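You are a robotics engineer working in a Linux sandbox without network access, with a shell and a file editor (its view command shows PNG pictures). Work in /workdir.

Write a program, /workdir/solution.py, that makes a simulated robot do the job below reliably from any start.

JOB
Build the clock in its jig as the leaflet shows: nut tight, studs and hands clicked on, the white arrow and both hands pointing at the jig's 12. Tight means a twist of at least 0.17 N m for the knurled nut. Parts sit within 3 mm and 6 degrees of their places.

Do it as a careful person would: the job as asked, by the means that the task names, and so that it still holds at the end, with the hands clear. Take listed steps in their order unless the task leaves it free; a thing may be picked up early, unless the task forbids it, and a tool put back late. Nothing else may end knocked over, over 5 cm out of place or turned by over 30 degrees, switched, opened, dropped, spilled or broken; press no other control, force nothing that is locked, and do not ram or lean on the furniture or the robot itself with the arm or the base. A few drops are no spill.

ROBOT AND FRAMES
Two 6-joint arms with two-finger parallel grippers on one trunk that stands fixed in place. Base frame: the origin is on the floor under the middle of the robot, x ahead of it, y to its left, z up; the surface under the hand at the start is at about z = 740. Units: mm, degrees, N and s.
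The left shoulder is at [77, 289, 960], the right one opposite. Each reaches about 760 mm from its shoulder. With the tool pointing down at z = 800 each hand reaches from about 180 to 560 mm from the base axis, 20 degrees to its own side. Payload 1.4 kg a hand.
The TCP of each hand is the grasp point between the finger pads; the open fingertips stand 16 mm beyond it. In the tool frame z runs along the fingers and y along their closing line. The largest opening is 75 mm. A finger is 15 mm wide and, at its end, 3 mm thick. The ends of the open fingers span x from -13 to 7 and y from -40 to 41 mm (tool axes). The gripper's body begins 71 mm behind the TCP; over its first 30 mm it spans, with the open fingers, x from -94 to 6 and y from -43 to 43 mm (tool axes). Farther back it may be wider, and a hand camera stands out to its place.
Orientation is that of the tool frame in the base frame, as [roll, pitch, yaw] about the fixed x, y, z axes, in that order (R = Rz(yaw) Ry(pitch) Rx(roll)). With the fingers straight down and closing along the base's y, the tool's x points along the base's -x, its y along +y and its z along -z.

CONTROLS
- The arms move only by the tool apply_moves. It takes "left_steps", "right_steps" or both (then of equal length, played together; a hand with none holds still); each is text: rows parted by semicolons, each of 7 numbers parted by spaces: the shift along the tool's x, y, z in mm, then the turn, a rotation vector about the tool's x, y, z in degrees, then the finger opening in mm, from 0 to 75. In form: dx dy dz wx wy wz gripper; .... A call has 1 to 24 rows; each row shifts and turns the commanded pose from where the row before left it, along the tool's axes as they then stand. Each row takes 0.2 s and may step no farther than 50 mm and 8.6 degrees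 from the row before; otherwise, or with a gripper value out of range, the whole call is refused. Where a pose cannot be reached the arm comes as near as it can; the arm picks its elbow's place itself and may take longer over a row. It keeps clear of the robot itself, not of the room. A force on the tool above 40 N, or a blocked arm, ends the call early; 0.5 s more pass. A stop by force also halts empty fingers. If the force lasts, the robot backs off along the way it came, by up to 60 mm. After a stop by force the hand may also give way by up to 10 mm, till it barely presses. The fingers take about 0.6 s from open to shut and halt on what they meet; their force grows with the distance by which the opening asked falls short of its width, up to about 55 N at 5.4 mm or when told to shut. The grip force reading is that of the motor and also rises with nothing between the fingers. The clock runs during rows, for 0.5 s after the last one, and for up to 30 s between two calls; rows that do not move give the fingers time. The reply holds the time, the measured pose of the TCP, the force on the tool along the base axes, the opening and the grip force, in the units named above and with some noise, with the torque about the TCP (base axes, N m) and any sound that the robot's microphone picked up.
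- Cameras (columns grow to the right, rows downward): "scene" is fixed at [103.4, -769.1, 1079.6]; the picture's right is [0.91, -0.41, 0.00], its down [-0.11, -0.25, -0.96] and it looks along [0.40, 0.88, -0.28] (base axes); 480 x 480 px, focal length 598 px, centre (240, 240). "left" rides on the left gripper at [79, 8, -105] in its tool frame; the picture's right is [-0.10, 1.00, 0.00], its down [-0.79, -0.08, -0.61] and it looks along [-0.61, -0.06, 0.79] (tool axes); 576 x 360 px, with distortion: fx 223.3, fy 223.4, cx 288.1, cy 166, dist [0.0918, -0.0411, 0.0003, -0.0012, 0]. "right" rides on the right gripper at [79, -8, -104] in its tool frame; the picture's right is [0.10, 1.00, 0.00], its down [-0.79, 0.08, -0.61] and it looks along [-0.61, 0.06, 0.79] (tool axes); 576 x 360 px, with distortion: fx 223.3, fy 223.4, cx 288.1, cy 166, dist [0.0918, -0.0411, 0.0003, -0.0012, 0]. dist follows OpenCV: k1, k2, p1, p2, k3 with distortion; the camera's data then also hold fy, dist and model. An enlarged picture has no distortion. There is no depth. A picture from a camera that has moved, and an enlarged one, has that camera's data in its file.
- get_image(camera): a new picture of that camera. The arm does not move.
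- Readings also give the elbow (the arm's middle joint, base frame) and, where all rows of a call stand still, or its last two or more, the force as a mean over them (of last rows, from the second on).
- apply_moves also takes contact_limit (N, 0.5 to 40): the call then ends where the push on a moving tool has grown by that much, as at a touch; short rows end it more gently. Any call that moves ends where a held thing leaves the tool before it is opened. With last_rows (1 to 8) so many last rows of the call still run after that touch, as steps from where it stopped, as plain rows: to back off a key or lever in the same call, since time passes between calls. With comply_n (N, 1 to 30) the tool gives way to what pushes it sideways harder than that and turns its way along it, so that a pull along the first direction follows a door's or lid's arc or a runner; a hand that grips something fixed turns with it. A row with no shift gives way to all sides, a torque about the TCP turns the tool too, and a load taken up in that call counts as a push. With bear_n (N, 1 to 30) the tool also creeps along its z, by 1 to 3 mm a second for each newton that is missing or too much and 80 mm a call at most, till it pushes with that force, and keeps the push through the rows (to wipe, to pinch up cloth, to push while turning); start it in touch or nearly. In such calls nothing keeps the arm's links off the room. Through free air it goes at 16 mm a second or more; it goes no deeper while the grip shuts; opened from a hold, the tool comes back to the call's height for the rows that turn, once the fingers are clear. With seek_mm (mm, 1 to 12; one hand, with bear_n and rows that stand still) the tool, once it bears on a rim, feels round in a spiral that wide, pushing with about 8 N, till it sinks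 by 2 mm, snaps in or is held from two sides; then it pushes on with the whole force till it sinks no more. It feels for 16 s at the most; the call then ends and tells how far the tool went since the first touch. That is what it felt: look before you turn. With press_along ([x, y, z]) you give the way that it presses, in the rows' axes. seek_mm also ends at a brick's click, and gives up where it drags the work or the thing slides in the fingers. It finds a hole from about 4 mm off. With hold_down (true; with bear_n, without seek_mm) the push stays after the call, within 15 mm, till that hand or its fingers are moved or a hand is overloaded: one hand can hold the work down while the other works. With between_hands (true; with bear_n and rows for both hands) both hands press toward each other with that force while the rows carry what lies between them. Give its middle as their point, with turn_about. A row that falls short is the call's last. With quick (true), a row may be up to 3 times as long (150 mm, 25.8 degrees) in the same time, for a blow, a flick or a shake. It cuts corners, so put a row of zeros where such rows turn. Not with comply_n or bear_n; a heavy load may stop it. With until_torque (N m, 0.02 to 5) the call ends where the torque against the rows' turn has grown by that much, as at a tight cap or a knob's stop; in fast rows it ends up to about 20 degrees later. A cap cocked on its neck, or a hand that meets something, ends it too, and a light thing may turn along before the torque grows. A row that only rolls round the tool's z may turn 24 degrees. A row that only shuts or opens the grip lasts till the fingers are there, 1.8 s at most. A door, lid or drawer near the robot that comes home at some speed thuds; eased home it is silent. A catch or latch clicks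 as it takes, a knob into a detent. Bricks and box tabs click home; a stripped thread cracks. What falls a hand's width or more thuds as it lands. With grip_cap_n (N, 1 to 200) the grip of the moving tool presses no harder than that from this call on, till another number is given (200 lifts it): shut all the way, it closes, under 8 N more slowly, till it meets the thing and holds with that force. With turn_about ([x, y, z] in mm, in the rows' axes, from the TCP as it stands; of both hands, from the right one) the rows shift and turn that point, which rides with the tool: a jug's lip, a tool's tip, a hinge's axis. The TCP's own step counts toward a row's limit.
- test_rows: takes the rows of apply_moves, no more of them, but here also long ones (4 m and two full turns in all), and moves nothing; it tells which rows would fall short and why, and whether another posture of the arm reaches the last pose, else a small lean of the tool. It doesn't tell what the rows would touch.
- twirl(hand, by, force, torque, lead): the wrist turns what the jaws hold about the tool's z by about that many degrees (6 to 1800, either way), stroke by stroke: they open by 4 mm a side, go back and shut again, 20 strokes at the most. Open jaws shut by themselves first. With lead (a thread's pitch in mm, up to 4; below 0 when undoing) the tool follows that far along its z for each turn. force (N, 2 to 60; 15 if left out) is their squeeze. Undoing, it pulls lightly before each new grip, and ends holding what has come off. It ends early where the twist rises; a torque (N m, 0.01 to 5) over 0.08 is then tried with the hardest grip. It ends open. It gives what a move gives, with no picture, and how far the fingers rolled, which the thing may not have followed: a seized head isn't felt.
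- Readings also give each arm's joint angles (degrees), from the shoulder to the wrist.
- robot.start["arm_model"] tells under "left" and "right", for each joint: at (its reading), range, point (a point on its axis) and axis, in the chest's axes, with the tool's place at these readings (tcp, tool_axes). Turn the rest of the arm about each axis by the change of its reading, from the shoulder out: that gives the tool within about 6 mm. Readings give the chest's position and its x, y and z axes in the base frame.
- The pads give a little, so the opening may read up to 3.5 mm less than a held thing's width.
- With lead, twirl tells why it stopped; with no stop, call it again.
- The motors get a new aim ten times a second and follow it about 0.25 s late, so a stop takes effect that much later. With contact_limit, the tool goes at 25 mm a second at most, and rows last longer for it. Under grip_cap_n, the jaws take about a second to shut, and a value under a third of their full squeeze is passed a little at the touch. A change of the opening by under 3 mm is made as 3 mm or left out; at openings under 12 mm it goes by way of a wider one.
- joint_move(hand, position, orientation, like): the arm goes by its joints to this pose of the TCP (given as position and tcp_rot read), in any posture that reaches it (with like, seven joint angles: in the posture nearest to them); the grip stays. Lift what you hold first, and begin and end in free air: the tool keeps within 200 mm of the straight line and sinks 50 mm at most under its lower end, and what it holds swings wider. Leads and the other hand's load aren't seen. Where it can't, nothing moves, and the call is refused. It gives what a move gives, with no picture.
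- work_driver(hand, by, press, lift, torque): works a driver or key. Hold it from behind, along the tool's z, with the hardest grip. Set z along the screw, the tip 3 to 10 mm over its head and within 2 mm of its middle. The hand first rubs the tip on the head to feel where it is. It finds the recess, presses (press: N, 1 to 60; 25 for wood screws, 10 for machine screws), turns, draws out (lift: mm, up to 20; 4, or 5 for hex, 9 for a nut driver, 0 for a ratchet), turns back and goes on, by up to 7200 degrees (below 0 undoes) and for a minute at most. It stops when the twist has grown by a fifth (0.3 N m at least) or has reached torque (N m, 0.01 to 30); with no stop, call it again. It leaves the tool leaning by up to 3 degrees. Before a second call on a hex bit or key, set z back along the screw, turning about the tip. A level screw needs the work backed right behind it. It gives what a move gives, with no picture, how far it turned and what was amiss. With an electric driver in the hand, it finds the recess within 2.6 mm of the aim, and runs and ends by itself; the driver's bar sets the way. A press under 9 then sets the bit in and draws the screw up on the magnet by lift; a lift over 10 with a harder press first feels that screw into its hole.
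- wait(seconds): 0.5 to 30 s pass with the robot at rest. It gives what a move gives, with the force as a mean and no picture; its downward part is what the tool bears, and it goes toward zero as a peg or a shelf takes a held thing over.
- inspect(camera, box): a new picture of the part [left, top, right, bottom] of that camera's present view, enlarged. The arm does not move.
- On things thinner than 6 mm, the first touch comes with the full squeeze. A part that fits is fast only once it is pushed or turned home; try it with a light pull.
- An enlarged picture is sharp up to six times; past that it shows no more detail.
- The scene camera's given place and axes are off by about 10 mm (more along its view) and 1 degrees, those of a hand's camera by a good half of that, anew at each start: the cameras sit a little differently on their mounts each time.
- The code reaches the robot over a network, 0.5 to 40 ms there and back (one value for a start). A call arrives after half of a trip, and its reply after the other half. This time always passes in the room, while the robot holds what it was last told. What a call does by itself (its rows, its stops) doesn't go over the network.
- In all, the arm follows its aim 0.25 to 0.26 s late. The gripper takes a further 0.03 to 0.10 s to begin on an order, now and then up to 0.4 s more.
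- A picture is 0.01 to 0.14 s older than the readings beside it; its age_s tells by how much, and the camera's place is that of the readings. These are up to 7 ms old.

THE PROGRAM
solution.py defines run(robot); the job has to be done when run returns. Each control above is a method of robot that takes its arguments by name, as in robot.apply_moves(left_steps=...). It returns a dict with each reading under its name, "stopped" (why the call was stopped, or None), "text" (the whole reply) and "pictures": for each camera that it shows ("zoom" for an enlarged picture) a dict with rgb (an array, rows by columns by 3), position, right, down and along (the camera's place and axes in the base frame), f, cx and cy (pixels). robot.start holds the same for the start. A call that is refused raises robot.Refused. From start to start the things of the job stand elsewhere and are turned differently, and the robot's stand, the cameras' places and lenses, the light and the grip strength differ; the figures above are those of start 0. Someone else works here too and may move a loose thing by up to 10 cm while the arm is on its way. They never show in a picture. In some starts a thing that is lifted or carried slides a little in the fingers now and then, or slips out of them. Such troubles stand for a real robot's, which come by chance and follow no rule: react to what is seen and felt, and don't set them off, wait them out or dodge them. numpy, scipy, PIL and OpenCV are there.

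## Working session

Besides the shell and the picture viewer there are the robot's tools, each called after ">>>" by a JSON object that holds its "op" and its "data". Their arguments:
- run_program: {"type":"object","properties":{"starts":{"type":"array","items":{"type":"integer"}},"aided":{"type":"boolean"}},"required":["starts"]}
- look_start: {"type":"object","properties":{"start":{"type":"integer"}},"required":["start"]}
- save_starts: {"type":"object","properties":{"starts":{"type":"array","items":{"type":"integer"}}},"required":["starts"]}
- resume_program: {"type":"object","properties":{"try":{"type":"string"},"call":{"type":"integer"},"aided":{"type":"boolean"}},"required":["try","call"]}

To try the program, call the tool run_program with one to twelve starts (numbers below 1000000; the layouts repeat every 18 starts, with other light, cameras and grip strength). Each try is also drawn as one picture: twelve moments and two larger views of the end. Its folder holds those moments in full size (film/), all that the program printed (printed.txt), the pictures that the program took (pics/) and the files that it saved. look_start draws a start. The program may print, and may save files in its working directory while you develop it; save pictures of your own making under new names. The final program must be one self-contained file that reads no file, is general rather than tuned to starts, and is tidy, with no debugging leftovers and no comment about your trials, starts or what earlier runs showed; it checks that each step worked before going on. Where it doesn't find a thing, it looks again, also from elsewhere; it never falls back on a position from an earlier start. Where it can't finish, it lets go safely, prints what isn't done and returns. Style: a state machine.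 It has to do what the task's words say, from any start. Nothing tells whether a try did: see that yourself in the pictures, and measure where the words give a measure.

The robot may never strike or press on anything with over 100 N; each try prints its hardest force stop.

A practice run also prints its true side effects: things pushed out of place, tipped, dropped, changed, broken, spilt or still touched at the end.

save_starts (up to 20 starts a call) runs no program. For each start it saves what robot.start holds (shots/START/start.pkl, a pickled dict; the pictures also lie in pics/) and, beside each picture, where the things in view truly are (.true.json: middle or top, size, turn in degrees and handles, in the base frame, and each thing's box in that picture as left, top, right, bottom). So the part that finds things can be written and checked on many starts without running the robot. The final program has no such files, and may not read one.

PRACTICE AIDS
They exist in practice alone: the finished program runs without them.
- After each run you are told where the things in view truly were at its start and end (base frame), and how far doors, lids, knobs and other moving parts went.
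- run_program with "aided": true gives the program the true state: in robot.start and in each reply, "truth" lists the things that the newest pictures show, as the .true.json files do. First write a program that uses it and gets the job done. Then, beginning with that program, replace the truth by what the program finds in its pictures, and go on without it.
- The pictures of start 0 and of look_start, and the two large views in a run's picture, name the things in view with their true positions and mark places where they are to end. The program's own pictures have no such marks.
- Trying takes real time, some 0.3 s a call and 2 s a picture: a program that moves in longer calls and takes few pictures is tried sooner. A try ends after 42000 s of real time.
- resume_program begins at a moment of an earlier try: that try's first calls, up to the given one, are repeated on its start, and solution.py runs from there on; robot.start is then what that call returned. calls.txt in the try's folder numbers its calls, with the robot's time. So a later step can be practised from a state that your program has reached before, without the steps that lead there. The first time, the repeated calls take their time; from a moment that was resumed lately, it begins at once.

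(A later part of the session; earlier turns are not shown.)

```bash
cd /workdir && wc -l src/*.py && cat src/geo.py src/solid.py src/models.py
```

```text
   260 src/arm.py
    51 src/calib.py
   210 src/cell.py
    74 src/dev.py
   254 src/face.py
   122 src/geo.py
   291 src/grip.py
   192 src/job.py
    54 src/kin.py
    93 src/models.py
   186 src/parts.py
   139 src/plan.py
    96 src/solid.py
   216 src/vision.py
  2238 total
"""Builds the poured clock in its jig with two soft arms and their hand cameras.

Lengths are in mm, angles in degrees, forces in N. A pose is a 4 x 4 matrix in the base frame.
"""
import collections
import dataclasses
import enum
import functools
import heapq
import itertools
import math

import cv2
import numpy as np
from scipy.spatial import ConvexHull
from scipy.spatial.transform import Rotation


class Trouble(Exception):
    """A step did not work; the state machine looks again and retries it."""


# ---------------------------------------------------------------- geometry

UP = np.array([0.0, 0.0, 1.0])
SAME = np.eye(4)


def shift(x=0.0, y=0.0, z=0.0):
    pose = SAME.copy()
    pose[:3, 3] = x, y, z
    return pose


def _turn(angle, i, j):
    pose = SAME.copy()
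    pose[i, i] = pose[j, j] = math.cos(math.radians(angle))
    pose[j, i] = math.sin(math.radians(angle))
    pose[i, j] = -pose[j, i]
    return pose


def rx(angle):
    return _turn(angle, 1, 2)


def ry(angle):
    return _turn(angle, 2, 0)


def rz(angle):
    return _turn(angle, 0, 1)


def inverse(pose):
    out = SAME.copy()
    out[:3, :3] = pose[:3, :3].T
    out[:3, 3] = -pose[:3, 3] @ pose[:3, :3]
    return out


def apply(pose, points):
    return np.asarray(points, float) @ pose[:3, :3].T + pose[:3, 3]


def from_step(step):
    """The pose that shifts by step[:3] and turns by the rotation vector step[3:]."""
    pose = shift(*step[:3])
    pose[:3, :3] = cv2.Rodrigues(np.radians(np.asarray(step[3:], float)))[0]
    return pose


def to_step(pose):
    return np.r_[pose[:3, 3], np.degrees(cv2.Rodrigues(pose[:3, :3])[0][:, 0])]


def unit(vectors):
    vectors = np.asarray(vectors, float)
    return vectors / (np.linalg.norm(vectors, axis=-1, keepdims=True) + 1e-12)


def wrap(angle, period=360.0):
    return (angle + period / 2) % period - period / 2


def bearing(vector):
    return np.degrees(np.arctan2(vector[1], vector[0]))


def yaw_of(pose):
    return bearing(pose[:, 0])


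def lean_of(pose):
    return np.degrees(np.arccos(np.clip(pose[2, 2], -1, 1)))


def at(pose):
    return pose[:3, 3].copy()


def apart(a, b):
    """Level distance between two points."""
    return np.hypot(a[0] - b[0], a[1] - b[1])


def raised(pose, height):
    return shift(z=height) @ pose


def level(pose, height):
    """The pose set upright at this height."""
    return shift(*at(pose)[:2], height) @ rz(yaw_of(pose))


def lowest(pose, points):
    return apply(pose, points)[:, 2].min()


def pointing(heading, tilt):
    """The tool's axes: fingers down, then swung by the tilt toward the heading; the camera behind."""
    return rz(heading) @ ry(180 - tilt)


# ---------------------------------------------------------------- shapes

def circle(radius, z, x=0.0, y=0.0, corners=40):
    angles = np.linspace(0, 2 * np.pi, corners, endpoint=False)
    return np.c_[x + radius * np.cos(angles), y + radius * np.sin(angles), np.full(corners, z)]


def polygon(corners, z):
    return np.c_[np.array(corners, float), np.full(len(corners), z)]


class Solid:
    """A convex body through matching loops of corners, from the bottom up and all counter-clockwise."""

    def __init__(self, *loops, smooth=False):
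        self.loops, self.smooth, self.corners = np.array(loops), smooth, np.vstack(loops)
        self.planes = np.unique(ConvexHull(self.corners).equations.round(6), axis=0)

    def edges(self):
        """Each edge as: its ends, the normals of its two faces, whether it shows only in outline."""
        loops, ahead = self.loops, np.roll(self.loops, -1, axis=1)
        sides = unit(np.cross(ahead[:-1] - loops[:-1], loops[1:] - loops[:-1]))
        for k, i in np.ndindex(loops.shape[:2]):
            below, above = [-UP, *sides[:, i], UP][k:k + 2]
            yield loops[k, i], ahead[k, i], below, above, 0 < k < len(sides)
            if k < len(sides):
                yield loops[k, i], loops[k + 1, i], above, sides[k, i - 1], self.smooth

    def hides(self, points, eye, skin=0.02):
        start = points @ self.planes[:, :3].T + self.planes[:, 3] + skin
        slope = (eye - points) @ self.planes[:, :3].T
        cut = -start / np.where(slope == 0, 1e-9, slope)
        enters = np.where(slope < 0, cut, 0).max(axis=1)
        return enters < np.where(slope >= 0, cut, 1).min(axis=1)

    def distance(self, points):
        """A lower bound of each point's distance; below zero inside."""
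        return (points @ self.planes[:, :3].T + self.planes[:, 3]).max(axis=1)


def cylinder(radius, foot, top, x=0.0, y=0.0, corners=40):
    return Solid(circle(radius, foot, x, y, corners), circle(radius, top, x, y, corners), smooth=True)


def prism(corners, foot, top):
    return Solid(polygon(corners, foot), polygon(corners, top))


def oblong(x0, x1, y0, y1):
    (x0, x1), (y0, y1) = sorted((x0, x1)), sorted((y0, y1))
    return [(x0, y0), (x1, y0), (x1, y1), (x0, y1)]


def block(x0, x1, y0, y1, foot, top):
    return prism(oblong(x0, x1, y0, y1), foot, top)


class Shape:
    """Solids and marks on them (the loops of holes and print), sampled along their edges."""

    def __init__(self, solids, marks=(), spacing=1.0):
        self.solids = solids
        self.corners = np.vstack([solid.corners for solid in solids] + list(marks))
        self.middle = (self.corners.min(axis=0) + self.corners.max(axis=0)) / 2
        self.radius = np.linalg.norm(self.corners - self.middle, axis=1).max()
        edges = [edge for solid in solids for edge in solid.edges()]
        for loop in marks:
            edges += [(a, b, UP, -UP, False) for a, b in zip(loop, np.roll(loop, -1, axis=0))]
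        samples = []
        for a, b, first, second, smooth in edges:
            count = max(1, round(np.linalg.norm(b - a) / spacing))
            samples += [[*(a + (b - a) * (i + 0.5) / count), *unit(b - a), *first, *second, smooth]
                        for i in range(count)]
        self.samples = np.array(samples)
        cloud = np.vstack([self.corners, self.samples[:, :3]])
        self.cloud = cloud[np.unique(np.round(cloud / 3), axis=0, return_index=True)[1]]

    def outline(self, eye):
        """The edge points that show from the eye, and their directions."""
        points, along, first, second, smooth = np.split(self.samples, [3, 6, 9, 12], axis=1)
        faces = [(normal * (eye - points)).sum(axis=1) > 0 for normal in (first, second)]
        shows = (faces[0] != faces[1]) | (faces[0] & (smooth[:, 0] == 0))
        points, along = points[shows], along[shows]
        shows = ~self.hides(points, eye)
        return points[shows], along[shows]

    def hides(self, points, eye):
        hidden = np.zeros(len(points), bool)
        for solid in self.solids:
            hidden |= solid.hides(points, eye)
        return hidden

    def distance(self, points):
        return np.min([solid.distance(points) for solid in self.solids], axis=0)


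# ---------------------------------------------------------------- the things of the job
# Each shape stands on z = 0; its x axis points at its 12, where it has one.

TABLE = 740.0
BOTH = (1, -1)

BOARD_TOP, RACK_TOP = 9.0, 17.0
RACK_HOLES = [shift(x, y, RACK_TOP) for x in (-44, 0, 44) for y in (-66, -22, 22, 66)]
TRAY = Shape(
    [block(-72, 228, -161.7, 98, 0, BOARD_TOP), block(-60, 60, -84, 84, BOARD_TOP, RACK_TOP)]
    + [block(x - 20, x + 20, -128, -116, BOARD_TOP, RACK_TOP) for x in (-27, 38)]
    + [block(x - half, x + half, y - 11.5, y + 11.5, BOARD_TOP, RACK_TOP)
       for x, y, half in ((104, -77, 11), (104, -129.5, 11), (138.3, -77, 3.5), (143.6, -129.5, 3.5))],
    [apply(hole, circle(2.9, 0, corners=12)) for hole in RACK_HOLES], spacing=5)

PLATE_TOP, NEST_TOP, POST_TOP = 22.0, 30.5, 42.0
JIG = Shape(
    [block(-110, 130, -100, 100, 0, PLATE_TOP), block(107.5, 129.5, -14, 14, PLATE_TOP, 48),
     block(-37, -29, -37, 37, PLATE_TOP, NEST_TOP)]
    + [block(29, 37, 11.5 * b, 37 * b, PLATE_TOP, NEST_TOP) for b in BOTH]
    + [block(16.5 * a, 29 * a, 29 * b, 37 * b, PLATE_TOP, NEST_TOP) for a in BOTH for b in BOTH]
    + [cylinder(9, PLATE_TOP, POST_TOP, 60 * a, 60 * b, 20) for a in BOTH for b in BOTH],
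    spacing=4)

STAND_TOP, FACE_TOP = 39.0, 6.0
STAND = Shape([block(-150, 150, -130, 130, 0, BOARD_TOP)]
              + [block(-60, 60, 44 * b, 56 * b, BOARD_TOP, STAND_TOP) for b in BOTH], spacing=6)
FACE_HOLES = [rz(-30 * hour) @ shift(84, 0, FACE_TOP) for hour in range(12)]
ARROW = polygon([(55, -9), (73.5, 0), (55, 9)], FACE_TOP)
FACE = Shape(
    [cylinder(100, 0, FACE_TOP, corners=96)],
    [ARROW, circle(4.35, FACE_TOP, corners=20), circle(7, FACE_TOP, corners=24)]
    + [apply(hole, circle(r, 0, corners=12)) for hole in FACE_HOLES for r in (2.75, 4.3)], spacing=4)

LEAFLET = Shape(
    [Solid(polygon(oblong(0, 150, -210, 210), 0), polygon(oblong(146, 150, -210, 210), 263))],
    [apply(shift(-0.5) @ ry(29), [(0, y, z) for y, z in oblong(*panel)])
     for panel in ((-101, 0, 10, 274), (101, 202, 10, 274), (-202, 202, 98, 186))], spacing=10)

CASE_TOP, THREAD_TOP, PIPE_TOP, PIN_TOP = 16.0, 39.0, 47.7, 56.0
SHAFT = [cylinder(4, CASE_TOP, THREAD_TOP), cylinder(2.75, THREAD_TOP, PIPE_TOP, corners=24),
         cylinder(1.55, PIPE_TOP, PIN_TOP, corners=16)]
SPINDLE = Shape(SHAFT, spacing=0.8)
LETTERING = polygon(oblong(-21, -13, -21, 21), CASE_TOP)
MOVEMENT = Shape([block(-27.6, 27.6, -27.6, 27.6, 0.4, CASE_TOP - 0.4), block(28, 44, -8.5, 8.5, 1, 2)] + SHAFT)


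def ring(radius, bore, height, *more):
    return Shape([cylinder(radius, 0, height, corners=48), *more], [circle(bore, height, corners=32)], 0.8)


def stud(*profile):
    head = Solid(*(circle(radius, z) for radius, z in profile), smooth=True)
    return Shape([head, cylinder(2.4, 0.3 - PEG, 0, corners=20)], spacing=0.8)


def clock_hand(bore, length, waist):
    blade = [(5, -4), (0.6 * length, -waist), (length, 0), (0.6 * length, waist), (5, 4)]
    return ring(7.5, bore, 8, prism(blade, 0, 2.5))


PEG = 5.4
GASKET, WASHER, NUT = ring(14, 4.35, 4), ring(12, 4.3, 2), ring(10.7, 4.3, 10)
QUARTER_STUD = stud((7.95, 0), (7.92, 8.9), (7.6, 9.7), (7.1, 10))
HOUR_STUD = stud((6, 0), (5.97, 9), (5.75, 9.7))
HOUR_HAND, MINUTE_HAND = clock_hand(2.95, 50, 6.5), clock_hand(1.8, 72.5, 4.5)

PLATFORM = Shape([block(-150, 160, -440, 440, 800, 860)])

# A finger's sections in the tool frame: z, least x, and the inner and outer side from its pad.
FINGER = [(16, -4, 0, 2.9), (4.6, -13.7, 0, 4.9), (-11.5, -29.5, 0.9, 7.7), (-32, -58, 0.5, 16.2),
          (-46, -95, 1, 27), (-71, -95, 1, 30)]
HOUSING = [block(-94, 6, -43, 43, -101, -71), cylinder(34, -200, -101, -44, corners=12),
           block(72, 110, -26, 26, -132, -98)]
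WRIST = Shape([block(-90, 30, -30, 30, 43, 105), block(-32, 32, -45, 45, -32, 43)], spacing=15)
TIP = np.array([(7, 0, 16), (-4, 0, 16)], float)
OPEN = 75.0
OPEN_FINGERS = Shape([], [np.array([(7, side * (OPEN / 2 + outer), z) for z, _, _, outer in FINGER[3::-1]]
                                   + [(7, side * OPEN / 2, 16)]
                                   + [(x, side * (OPEN / 2 + inner), z) for z, x, inner, _ in FINGER[:4]])
                          for side in BOTH])


@functools.lru_cache(maxsize=None)
def gripper(gap):
    solids = []
    for side in BOTH:
        loops = [polygon(oblong(x, 7, side * (gap / 2 + inner), side * (gap / 2 + outer)), z)
                 for z, x, inner, outer in FINGER]
        solids += [Solid(lower, upper) for upper, lower in zip(loops, loops[1:])]
    return Shape(solids + HOUSING, spacing=8)
```

```bash
cd /workdir && cat src/vision.py src/cell.py
```

```text
# ---------------------------------------------------------------- pictures

def camera_pose(picture):
    pose = shift(*picture['position'])
    axes = np.c_[picture['right'], picture['down'], picture['along']]
    pose[:3, :3] = Rotation.from_matrix(axes).as_matrix()
    return pose


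class View:
    """An enlarged picture of a hand camera, with the place that it was taken from."""

    BINS = 8

    def __init__(self, arm, picture):
        self.arm, self.joints = arm, arm.joints
        self.eye, self.tool = arm.camera(), arm.pose()
        self.focal, self.centre = picture['f'], np.array([picture['cx'], picture['cy']]) - 0.5
        lab = cv2.cvtColor(picture['rgb'].astype(np.float32) / 255, cv2.COLOR_RGB2Lab)
        self.lab = cv2.GaussianBlur(lab, (0, 0), 0.9)
        self.size = np.array(lab.shape[1::-1])
        steps = self.lab[::4, 2::4] - self.lab[::4, :-2:4]
        self.grain = 1.0 + 1.5 * np.median(np.linalg.norm(steps, axis=2))
        self.clear = np.pad(np.ones(self.size[::-1] - 6, np.uint8), 3)
        self.screens = []       # solids, each with its pose, that may stand in front of what is sought

    def cover(self, shape, pose, margin):
        """Marks the pixels that this shape hides."""
        for solid in shape.solids:
            corners = apply(pose, solid.corners)
            if self.depth(corners).min() > 15:
                cv2.fillConvexPoly(self.clear, self.hull(corners), 0)
                cv2.polylines(self.clear, [self.hull(corners)], True, 0, 2 * round(margin) + 1)

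    def hull(self, points):
        return cv2.convexHull(self.project(points).round().astype(np.int32))

    def tint(self, points):
        """The middling colour between these points."""
        inside = cv2.fillConvexPoly(np.zeros_like(self.clear), self.hull(points), 1) & self.clear
        return np.median(self.lab[inside > 0], axis=0) if inside.any() else np.zeros(3)

    def depth(self, points):
        return (points - at(self.eye)) @ self.eye[:3, 2]

    def scale(self, point):
        """Pixels for each mm at this point."""
        return self.focal / max(self.depth(point), 10)

    def project(self, points):
        local = (points - at(self.eye)) @ self.eye[:3, :3]
        return local[..., :2] / np.maximum(local[..., 2:], 1) * self.focal + self.centre

    def ground(self, pixels, height):
        """Where the rays of these pixels meet the level plane at this height."""
        flat = (np.asarray(pixels, float) - self.centre) / self.focal
        rays = flat @ self.eye[:3, :2].T + self.eye[:3, 2]
        return at(self.eye) + rays * (height - self.eye[2, 3]) / np.minimum(rays[..., 2:], -1e-3)

    def index(self, pixels):
        whole = np.clip(np.round(pixels), 0, self.size - 1).astype(int)
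        return whole[..., 1], whole[..., 0]

    def shows(self, points):
        return self.clear[self.index(self.project(points))] > 0

    def contour(self, points, along):
        """The pixels of these edge points, the edges' normals in the picture, and their pixels for each mm."""
        pixels = self.project(points)
        runs = self.project(points + along) - pixels
        lengths = np.hypot(runs[..., 0], runs[..., 1]) + 1e-9
        return pixels, runs[..., ::-1] * [1, -1] / lengths[..., None], lengths

    def outline(self, shape, pose):
        points, along = shape.outline(apply(inverse(pose), at(self.eye)))
        points, along = apply(pose, points), along @ pose[:3, :3].T
        for solid, place in self.screens:
            shows = ~solid.hides(apply(inverse(place), points), apply(inverse(place), at(self.eye)), 0.6)
            points, along = points[shows], along[shows]
        return points, along

    def nearest_edges(self, pixels, normals, reach):
        """How far along each normal the likeliest edge lies, and how plain it is (0 to 1)."""
        offsets = np.arange(-round(reach) - 1, round(reach) + 1.1, 0.5)
        spots = (pixels[:, None] + offsets[:, None] * normals[:, None]).astype(np.float32)
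        colours = cv2.remap(self.lab, spots[..., 0], spots[..., 1], cv2.INTER_CUBIC,
                            borderMode=cv2.BORDER_REPLICATE)
        slope = np.linalg.norm(colours[:, 2:] - colours[:, :-2], axis=2)
        before, here, after, offsets = slope[:, :-2], slope[:, 1:-1], slope[:, 2:], offsets[2:-2]
        peaks = (here >= before) & (here > after) & (self.clear[self.index(spots[:, 2:-2])] > 0)
        merit = peaks * here / (here + 2 * self.grain) * np.exp(-(offsets / reach) ** 2)
        best = np.arange(len(pixels)), merit.argmax(axis=1)
        before, here, after = before[best], here[best], after[best]
        fine = 0.25 * np.clip((before - after) / (before - 2 * here + after - 1e-9), -1, 1)
        return offsets[best[1]] + fine, peaks[best] * here ** 2 / (here ** 2 + self.grain ** 2)

    def edge_maps(self, slack):
        """For each direction of the normal: how plain an edge lies within slack pixels."""
        dx, dy = (cv2.Sobel(self.lab, -1, *order, scale=1 / 8) for order in ((1, 0), (0, 1)))
        xx, xy, yy = (np.einsum('ijk,ijk->ij', a, b) for a, b in ((dx, dx), (dx, dy), (dy, dy)))
        power = xx + yy + 1e-6
        plain = self.clear * power / (power + np.float32(1.5 * self.grain) ** 2)
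        width = 2 * round(slack) + 1
        maps = []
        for angle in np.arange(self.BINS, dtype=np.float32) * np.pi / self.BINS:
            c, s = np.cos(angle), np.sin(angle)
            share = (c * c * xx + 2 * c * s * xy + s * s * yy) / power
            spread = cv2.dilate(plain * np.maximum(4 * share - 3, 0), np.ones((width, width)))
            maps.append(cv2.blur(spread, (width, width)))
        return np.where(self.clear > 0, maps, 0.3)

    def blobs(self, colour, radius):
        """The pixels of spots of about this radius that are nearer to the colour than their ground."""
        shrink = 6 / radius
        like = -np.linalg.norm((self.lab - np.float32(colour)) * np.float32([0.8, 1.3, 1.3]), axis=2)
        like = cv2.resize(like, None, fx=shrink, fy=shrink, interpolation=cv2.INTER_AREA)
        odd = cv2.morphologyEx(like, cv2.MORPH_TOPHAT, cv2.getStructuringElement(cv2.MORPH_ELLIPSE, (19, 19)))
        odd = cv2.GaussianBlur(cv2.morphologyEx(odd, cv2.MORPH_OPEN, np.ones((3, 3))), (0, 0), 3)
        peaks = (odd >= cv2.dilate(odd, np.ones((9, 9)))) & (odd > 3.5)
        pixels = (np.argwhere(peaks)[np.argsort(-odd[peaks]), ::-1] + 0.5) / shrink
        return pixels[self.clear[self.index(pixels)] > 0]

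    def facing(self, pose, mark, period, screen=None):
        """Turns the pose by whole periods till the mark lies on white print; also tells how clearly."""
        middle = mark.mean(axis=0)
        edge = np.vstack(np.linspace(mark, np.roll(mark, 1, axis=0), 20)) - middle
        inside = middle + np.vstack([share * edge for share in (0.25, 0.5, 0.75)])
        poses, contrasts = [pose @ rz(yaw) for yaw in range(0, 360, period)], []
        for turned in poses:
            light, ground = (self.lab[self.index(self.project(apply(turned, spots)))][:, 0]
                             for spots in (inside, middle + edge + 4 * unit(edge)))
            shows = self.shows(apply(turned, inside))
            if screen:
                shows &= ~screen.hides(inside, apply(inverse(turned), at(self.eye)))
            contrasts.append(np.percentile(light[shows], 75) - np.median(ground) if shows.mean() > 0.3 else 0)
        return poses[np.argmax(contrasts)], np.ptp(np.sort(contrasts)[-2:])


# score: how much of the outline lies on edges; weakest: the same for its worst sides; evidence: the
# length of outline that speaks for the pose, less that against it; seen: how much is in the picture.
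Match = collections.namedtuple('Match', 'pose score weakest evidence seen information')
GLARE = 0.25                # a thing may look this much bigger or smaller without being nearer or farther


def scan(view, shape, guesses, radius, step, keep, slide):
    """Slides each guessed pose over a disc; returns the few that lie best on the picture's edges."""
    line = np.arange(-round(radius / step), round(radius / step) + 1) * step
    shifts = np.array([(x, y) for x in line for y in line if np.hypot(x, y) <= radius + step / 2])
    shifts = shifts @ slide[:3, :2].T
    maps = view.edge_maps(0.6 * step * view.scale(at(guesses[0])))
    found = []
    for pose in guesses:
        points, along = view.outline(shape, pose)
        if not len(points):
            continue
        some = np.linspace(0, len(points) - 1, min(len(points), 45 + round(shape.radius / 3))).astype(int)
        pixels, normals, _ = view.contour(points[some] + shifts[:, None], along[some])
        bins = np.round(np.arctan2(normals[..., 1], normals[..., 0]) * view.BINS / np.pi).astype(int)
        scores = maps[(bins % view.BINS, *view.index(pixels))].mean(axis=1)
        for _ in range(keep):
            best = scores.argmax()
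            found.append((scores[best], shift(*shifts[best]) @ pose))
            scores = scores * (np.linalg.norm(shifts - shifts[best], axis=1) > 2.5 * step)
    return [pose for _, pose in sorted(found, key=lambda entry: -entry[0])[:keep]]


def fit(view, shape, guess, spread, reaches=(10, 7, 5, 3, 2, 2), belief=None):
    """Draws the shape's outline onto the edges in the view, beginning at the guess.

    spread: how far the shape may lie from the guess, or else from the belief and along its axes.
    """
    frame = shift(*at(guess)) if belief is None else belief
    step = np.r_[apply(inverse(frame), at(guess)), 0, 0, 0]
    seat = inverse(frame @ from_step(step)) @ guess
    glare = np.r_[(at(guess) - at(view.eye)) @ frame[:3, :3], 0, 0, 0] * GLARE / shape.radius
    prior = np.linalg.inv(np.diag(np.square(spread)) + np.outer(glare, glare))
    outline, along = view.outline(shape, guess)
    whole = len(shape.outline(apply(inverse(guess), at(view.eye)))[0]) if view.screens else len(outline)
    coarse = max(1, view.scale(at(guess)) / 5)
    for reach in coarse * np.array(reaches):
        pose = frame @ from_step(step) @ seat
        moved = pose @ inverse(guess)
        shown = view.shows(apply(moved, outline))
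        if not shown.any():
            return Match(pose, 0, 0, 0, 0, np.zeros((6, 6)))
        points = apply(moved, outline[shown])
        pixels, normals, lengths = view.contour(points, along[shown] @ moved[:3, :3].T)
        offsets, plain = view.nearest_edges(pixels, normals, reach)
        inward = -((pixels - view.centre) * normals).sum(axis=1)
        rates = np.c_[view.focal * normals, inward] @ view.eye[:3, :3].T / view.depth(points)[:, None]
        turns = np.radians(np.cross(points - at(pose), rates))
        rates = np.c_[rates @ frame[:3, :3], turns @ frame[:3, :3]]
        weights = plain / (1 + (2.5 * offsets / reach) ** 2) ** 2 / (reach / coarse) ** 2
        information = rates.T @ (rates * weights[:, None])
        step += np.linalg.solve(information + prior, rates.T @ (offsets * weights) - prior @ step)
    lengths = lengths / view.scale(at(guess))
    support = lengths * plain * np.exp(-(offsets / (1.5 * coarse)) ** 2)
    washed_out = view.lab[view.index(pixels)][:, 0] > 97
    lengths = np.where(washed_out, 0.5 * (lengths + support), lengths)
    sides = (bearing((pixels - pixels.mean(axis=0)).T) % 360 // 45).astype(int) % 8
    shares = (np.bincount(sides, support, 8) + 0.25) / (np.bincount(sides, lengths, 8) + 0.5)
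    pose = frame @ from_step(np.square(spread) * (prior @ step)) @ seat
    return Match(pose, support.sum() / (lengths.sum() + 3), np.sort(shares)[:3].mean(),
                 support.sum() - 0.3 * lengths.sum(), shown.sum() / whole, information)


def best_of(matches):
    return max(matches, key=lambda match: match.score * min(1.0, 0.4 + match.seen))


def locate(view, shape, guesses, radius, spread, keep=3, slide=SAME, belief=None):
    """The best fit of the shape within that radius of any guess, in the x-y plane of slide."""
    starts = scan(view, shape, guesses, radius, max(0.7, radius / 22, shape.radius / 45), keep, slide)
    return best_of(fit(view, shape, start, spread, belief=belief) for start in starts + guesses[:1])


# ---------------------------------------------------------------- the table and what stands on it

CARRY = TABLE + 105         # above everything that stands on the table

Landmark = collections.namedtuple('Landmark', 'shape height yaws')
LANDMARKS = {
    'tray': Landmark(TRAY, 0, range(-28, 29, 4)),
    'jig': Landmark(JIG, 0, range(0, 360, 6)),
    'face': Landmark(FACE, STAND_TOP, range(0, 30, 5)),
    'stand': Landmark(STAND, 0, range(-90, 90, 4)),
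    'leaflet': Landmark(LEAFLET, 0, range(-24, 25, 3)),
}


class Displaced(Trouble):
    """A big thing is not where it was last seen."""


class Thing:
    """Something on the table, where it was last seen, and what is mounted on it."""

    def __init__(self, name, shape, pose):
        self.name, self.shape, self.pose, self.mounted = name, shape, pose, []

    def move(self, pose):
        for thing in self.mounted:
            thing.move(pose @ inverse(self.pose) @ thing.pose)
        self.pose = pose

    def distance(self, points):
        return self.shape.distance(apply(inverse(self.pose), points))


class Cell:
    """Both arms and the things between which they move."""

    def __init__(self, robot):
        self.left, self.right = self.arms = [Arm(robot, side) for side in ('left', 'right')]
        self.calibration = Calibration(self.arms)
        self.things = []
        self.tray = self.jig = self.face = self.stand = self.leaflet = None

    def nearer(self, point):
        return self.left if point[1] > 20 else self.right

    def support(self, points):
        """The height of the top on which a loose part would lie at each point."""
        heights = np.full(len(points), TABLE)
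        for thing in (self.tray, self.jig, self.face, self.stand):
            local = apply(inverse(thing.pose), points)
            for solid in thing.shape.solids:
                local[:, 2] = top = solid.corners[-1, 2]
                heights = np.maximum(heights, (solid.distance(local) < 0.01) * (thing.pose[2, 3] + top))
        return heights

    def clearance(self, shape, pose, but=()):
        """The least distance between this shape and anything else."""
        points = apply(pose, shape.cloud)
        least = points[:, 2].min() - TABLE
        for thing in self.things:
            near = np.linalg.norm(points - apply(thing.pose, thing.shape.middle), axis=1) < thing.shape.radius + 30
            if near.any() and thing not in but:
                inside = shape.distance(apply(inverse(pose) @ thing.pose, thing.shape.cloud)).min()
                least = min(least, min(inside, thing.distance(points[near]).min()) - 15 * (thing is self.leaflet))
        return least

    def clear(self, arm, joints, gap, margin, but=()):
        """Whether the arm at these joints has that much room round the gripper."""
        hand = gripper(round(gap))
        own = np.vstack([apply(arm.as_read(joints), hand.cloud), apply(arm.foot @ links(joints)[3], WRIST.cloud)])
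        return (PLATFORM.distance(own).min() > 9
                and self.clearance(hand, arm.pose(joints), [*but, arm.load]) >= margin
                and self.clearance(WRIST, arm.true_foot() @ links(joints + arm.errors[:6])[3]) >= 12)

    def free(self, arm, pose, gap, margin, but=()):
        joints = arm.solve(pose)
        return room(joints) >= 0 and self.clear(arm, joints, gap, margin, but)

    def take_to(self, arm, pose, floor=CARRY):
        for tuck in (0, 0.3, 0.6, 1):
            path = arm.way(pose, floor, tuck)
            if all(self.clear(arm, joints, arm.gap, 8) for joints in path[1:-2]):
                break
        arm.travel(path)

    def park(self, arm):
        rest = shift(230, 470 * arm.outward, 990) @ pointing(45 * arm.outward, 0)
        if np.linalg.norm(at(arm.pose()) - at(rest)) > 60:
            self.take_to(arm, rest, CARRY + 20)

    def go(self, arm, pose, floor=CARRY):
        """Takes this arm to the pose, once the other one is out of its way."""
        self.park(self.right if arm is self.left else self.left)
        self.take_to(arm, pose, floor)

    def viewpoint(self, arm, point, distance, turn=0, tilt=0, roll=0):
        """A pose in which the camera faces the point, as nearly as it can from the given side."""
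        straight = bearing(point - at(arm.foot))
        changes = itertools.product(range(-120, 121, 15), range(-30, 51, 5), range(0, 241, 40))
        for more_turn, more_tilt, farther in sorted(changes, key=lambda c: abs(c[0]) / 2 + abs(c[1]) + c[2] / 4):
            axes = pointing(straight + turn + more_turn, tilt + more_tilt) @ rx(roll)
            pose = shift(*point) @ axes @ shift(*(np.array([0.4, 0, -0.92]) * (distance + farther) - at(arm.mount)))
            if pose[2, 3] > CARRY and room(arm.solve_roughly(pose)) > 0 and self.free(arm, pose, OPEN, 20):
                return pose
        raise Trouble(f'the {arm.side} camera has no view of {np.round(point)}')

    def face_toward(self, arm, point, *side):
        arm.opening = OPEN
        self.go(arm, self.viewpoint(arm, point, *side))

    def look(self, arm, shape, pose, margin, but=None):
        """A picture of this shape's place that knows which other things stand in front of it."""
        view = arm.look(apply(pose, shape.middle), 2 * (shape.radius + margin))
        for thing in self.things:
            local = inverse(thing.pose)
            points, eye = apply(local @ pose, shape.cloud), apply(local, at(view.eye))
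            view.screens += [(solid, thing.pose) for solid in thing.shape.solids
                             if thing is not but and solid.hides(points, eye, 0.6).any()]
        return view

    def refit(self, arm, thing, radius=8, yaws=(0,)):
        """Where a big thing stands as this arm sees it now, which cancels what is left of its errors."""
        view = self.look(arm, thing.shape, thing.pose, radius - 0.1 * thing.shape.radius, thing)
        match = locate(view, thing.shape, [thing.pose @ rz(yaw) for yaw in yaws], radius, [4, 4, 3, 1, 1, 2], 2)
        if match.score < 0.42 or match.seen < 0.2:
            raise Displaced(f'the {thing.name} is not where it was')
        thing.move(level(match.pose, thing.pose[2, 3]))
        return match.pose


# ---------------------------------------------------------------- survey

def sight_fingers(cell, arm):
    """Finds how the camera sits on its mount from a picture of the open fingers."""
    arm.opening = OPEN
    for x, y in ((330, 330), (380, 150), (300, 430)):
        cell.go(arm, shift(x, y * arm.outward, CARRY + 50) @ pointing(0, 0))
        view = arm.look(apply(arm.pose(), [7, 0, 0]), 85, masked=False)
        guesses = [shift(*view.eye[:3, 2] * depth) @ view.tool for depth in range(-21, 22, 3)]
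        match = locate(view, OPEN_FINGERS, guesses, 20, ERROR_SPREAD[6:12], slide=view.eye)
        if match.score > 0.62:
            return cell.calibration.add(view, None, match)
    raise Trouble(f'the {arm.side} camera does not make out its fingers')


def discover(cell, arm, name, near, but=None):
    """Looks over the table, from one place after another, till the landmark shows."""
    shape, height, yaws = LANDMARKS[name]
    wide = shape in (LEAFLET, STAND)
    spread = [20, 20, 3, 0.5, 0.5, 5] if wide else [20, 20, 15, 4, 4, 5]
    for x, y, turn in ((0, 0, 0), (-60, -130, 20), (-60, 130, -20), (90, 0, 50), (0, -300, 0), (0, 300, 0)):
        spot = shift(near[0] + x, near[1] + y, TABLE + height)
        cell.face_toward(arm, at(spot), 430, turn, 20 * (shape is LEAFLET))
        view = cell.look(arm, shape, spot, 1000, but)
        match = locate(view, shape, [spot @ rz(yaw) for yaw in yaws], 200, spread, 10)
        view = cell.look(arm, shape, match.pose, 10, but)
        match = best_of(fit(view, shape, match.pose @ rz(yaw), spread, (12, 10, 8, 6, 4, 3, 2, 2))
                        for yaw in range(0, 360, 90 if shape is JIG else 360))
        if match.score > (0.45 if shape is LEAFLET else 0.55) and match.seen > (0.28 if wide or but else 0.6):
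            return view, match
    raise Trouble(f'the {name} is nowhere to be seen')


def add_landmark(cell, arm, name, near):
    view, match = discover(cell, arm, name, near)
    thing = Thing(name, LANDMARKS[name].shape, level(match.pose, TABLE + LANDMARKS[name].height))
    cell.things.append(thing)
    if thing.shape not in (LEAFLET, STAND):
        cell.calibration.add(view, thing, match)
    return thing


def sight(cell, arm, thing, *sides):
    """More pictures of a landmark, to calibrate the arm by; each side is distance, turn, tilt and roll."""
    for side in sides:
        middle = apply(thing.pose, thing.shape.middle / 2)
        cell.face_toward(arm, middle, *side)
        view = arm.look(middle, 250)
        match = locate(view, thing.shape, [thing.pose @ rz(yaw) for yaw in (0, -4, -2, 2, 4)], 45, [10, 10, 10, 3, 3, 3])
        match = fit(view, thing.shape, match.pose, [10, 10, 10, 3, 3, 3])
        if match.score > 0.55 and match.seen > 0.5:
            cell.calibration.add(view, thing, match)


def survey(cell):
    """Finds the landmarks, working outward from the jig, and calibrates both arms on them."""
    left, right = cell.arms
    cell.things, cell.calibration = [], Calibration(cell.arms)
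    for arm in cell.arms:
        arm.anchor()
    sight_fingers(cell, left)
    cell.jig = add_landmark(cell, left, 'jig', at(left.foot) + [440, -110, 0])
    sight(cell, left, cell.jig, (330, 40, 10))
    cell.face = add_landmark(cell, left, 'face', at(cell.jig.pose) + [-40, 320, 0])
    cell.leaflet = add_landmark(cell, left, 'leaflet', at(cell.jig.pose) + [200, 0, 0])
    sight(cell, left, cell.face, (230, 80, 0, 10), (280, -30, -15, -10), (220, -70, 25))
    cell.stand = add_landmark(cell, left, 'stand', at(cell.face.pose))
    sight(cell, left, cell.jig, (230, -90, 5, 10), (220, -20, 30, -10), (300, 10, -15), (230, 90, 15))
    cell.tray = add_landmark(cell, left, 'tray', at(cell.jig.pose) + [-100, -280, 0])
    sight(cell, left, cell.tray, (240, 60, 10), (240, -50, 20))
    sight_fingers(cell, right)
    view, match = discover(cell, right, 'tray', at(cell.tray.pose), cell.tray)
    cell.calibration.add(view, cell.tray, match)
    sight(cell, right, cell.tray, (300, 50, 10), (230, 100, 5, 10), (260, 20, -20, -10), (220, -30, 25), (230, -95, 10))
    sight(cell, right, cell.jig, (260, -40, 20), (260, 40, 20))
    for arm in cell.arms:
        if cell.calibration.agreeing(arm) < 6:
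            raise Trouble(f'the pictures of the {arm.side} camera do not agree')
```

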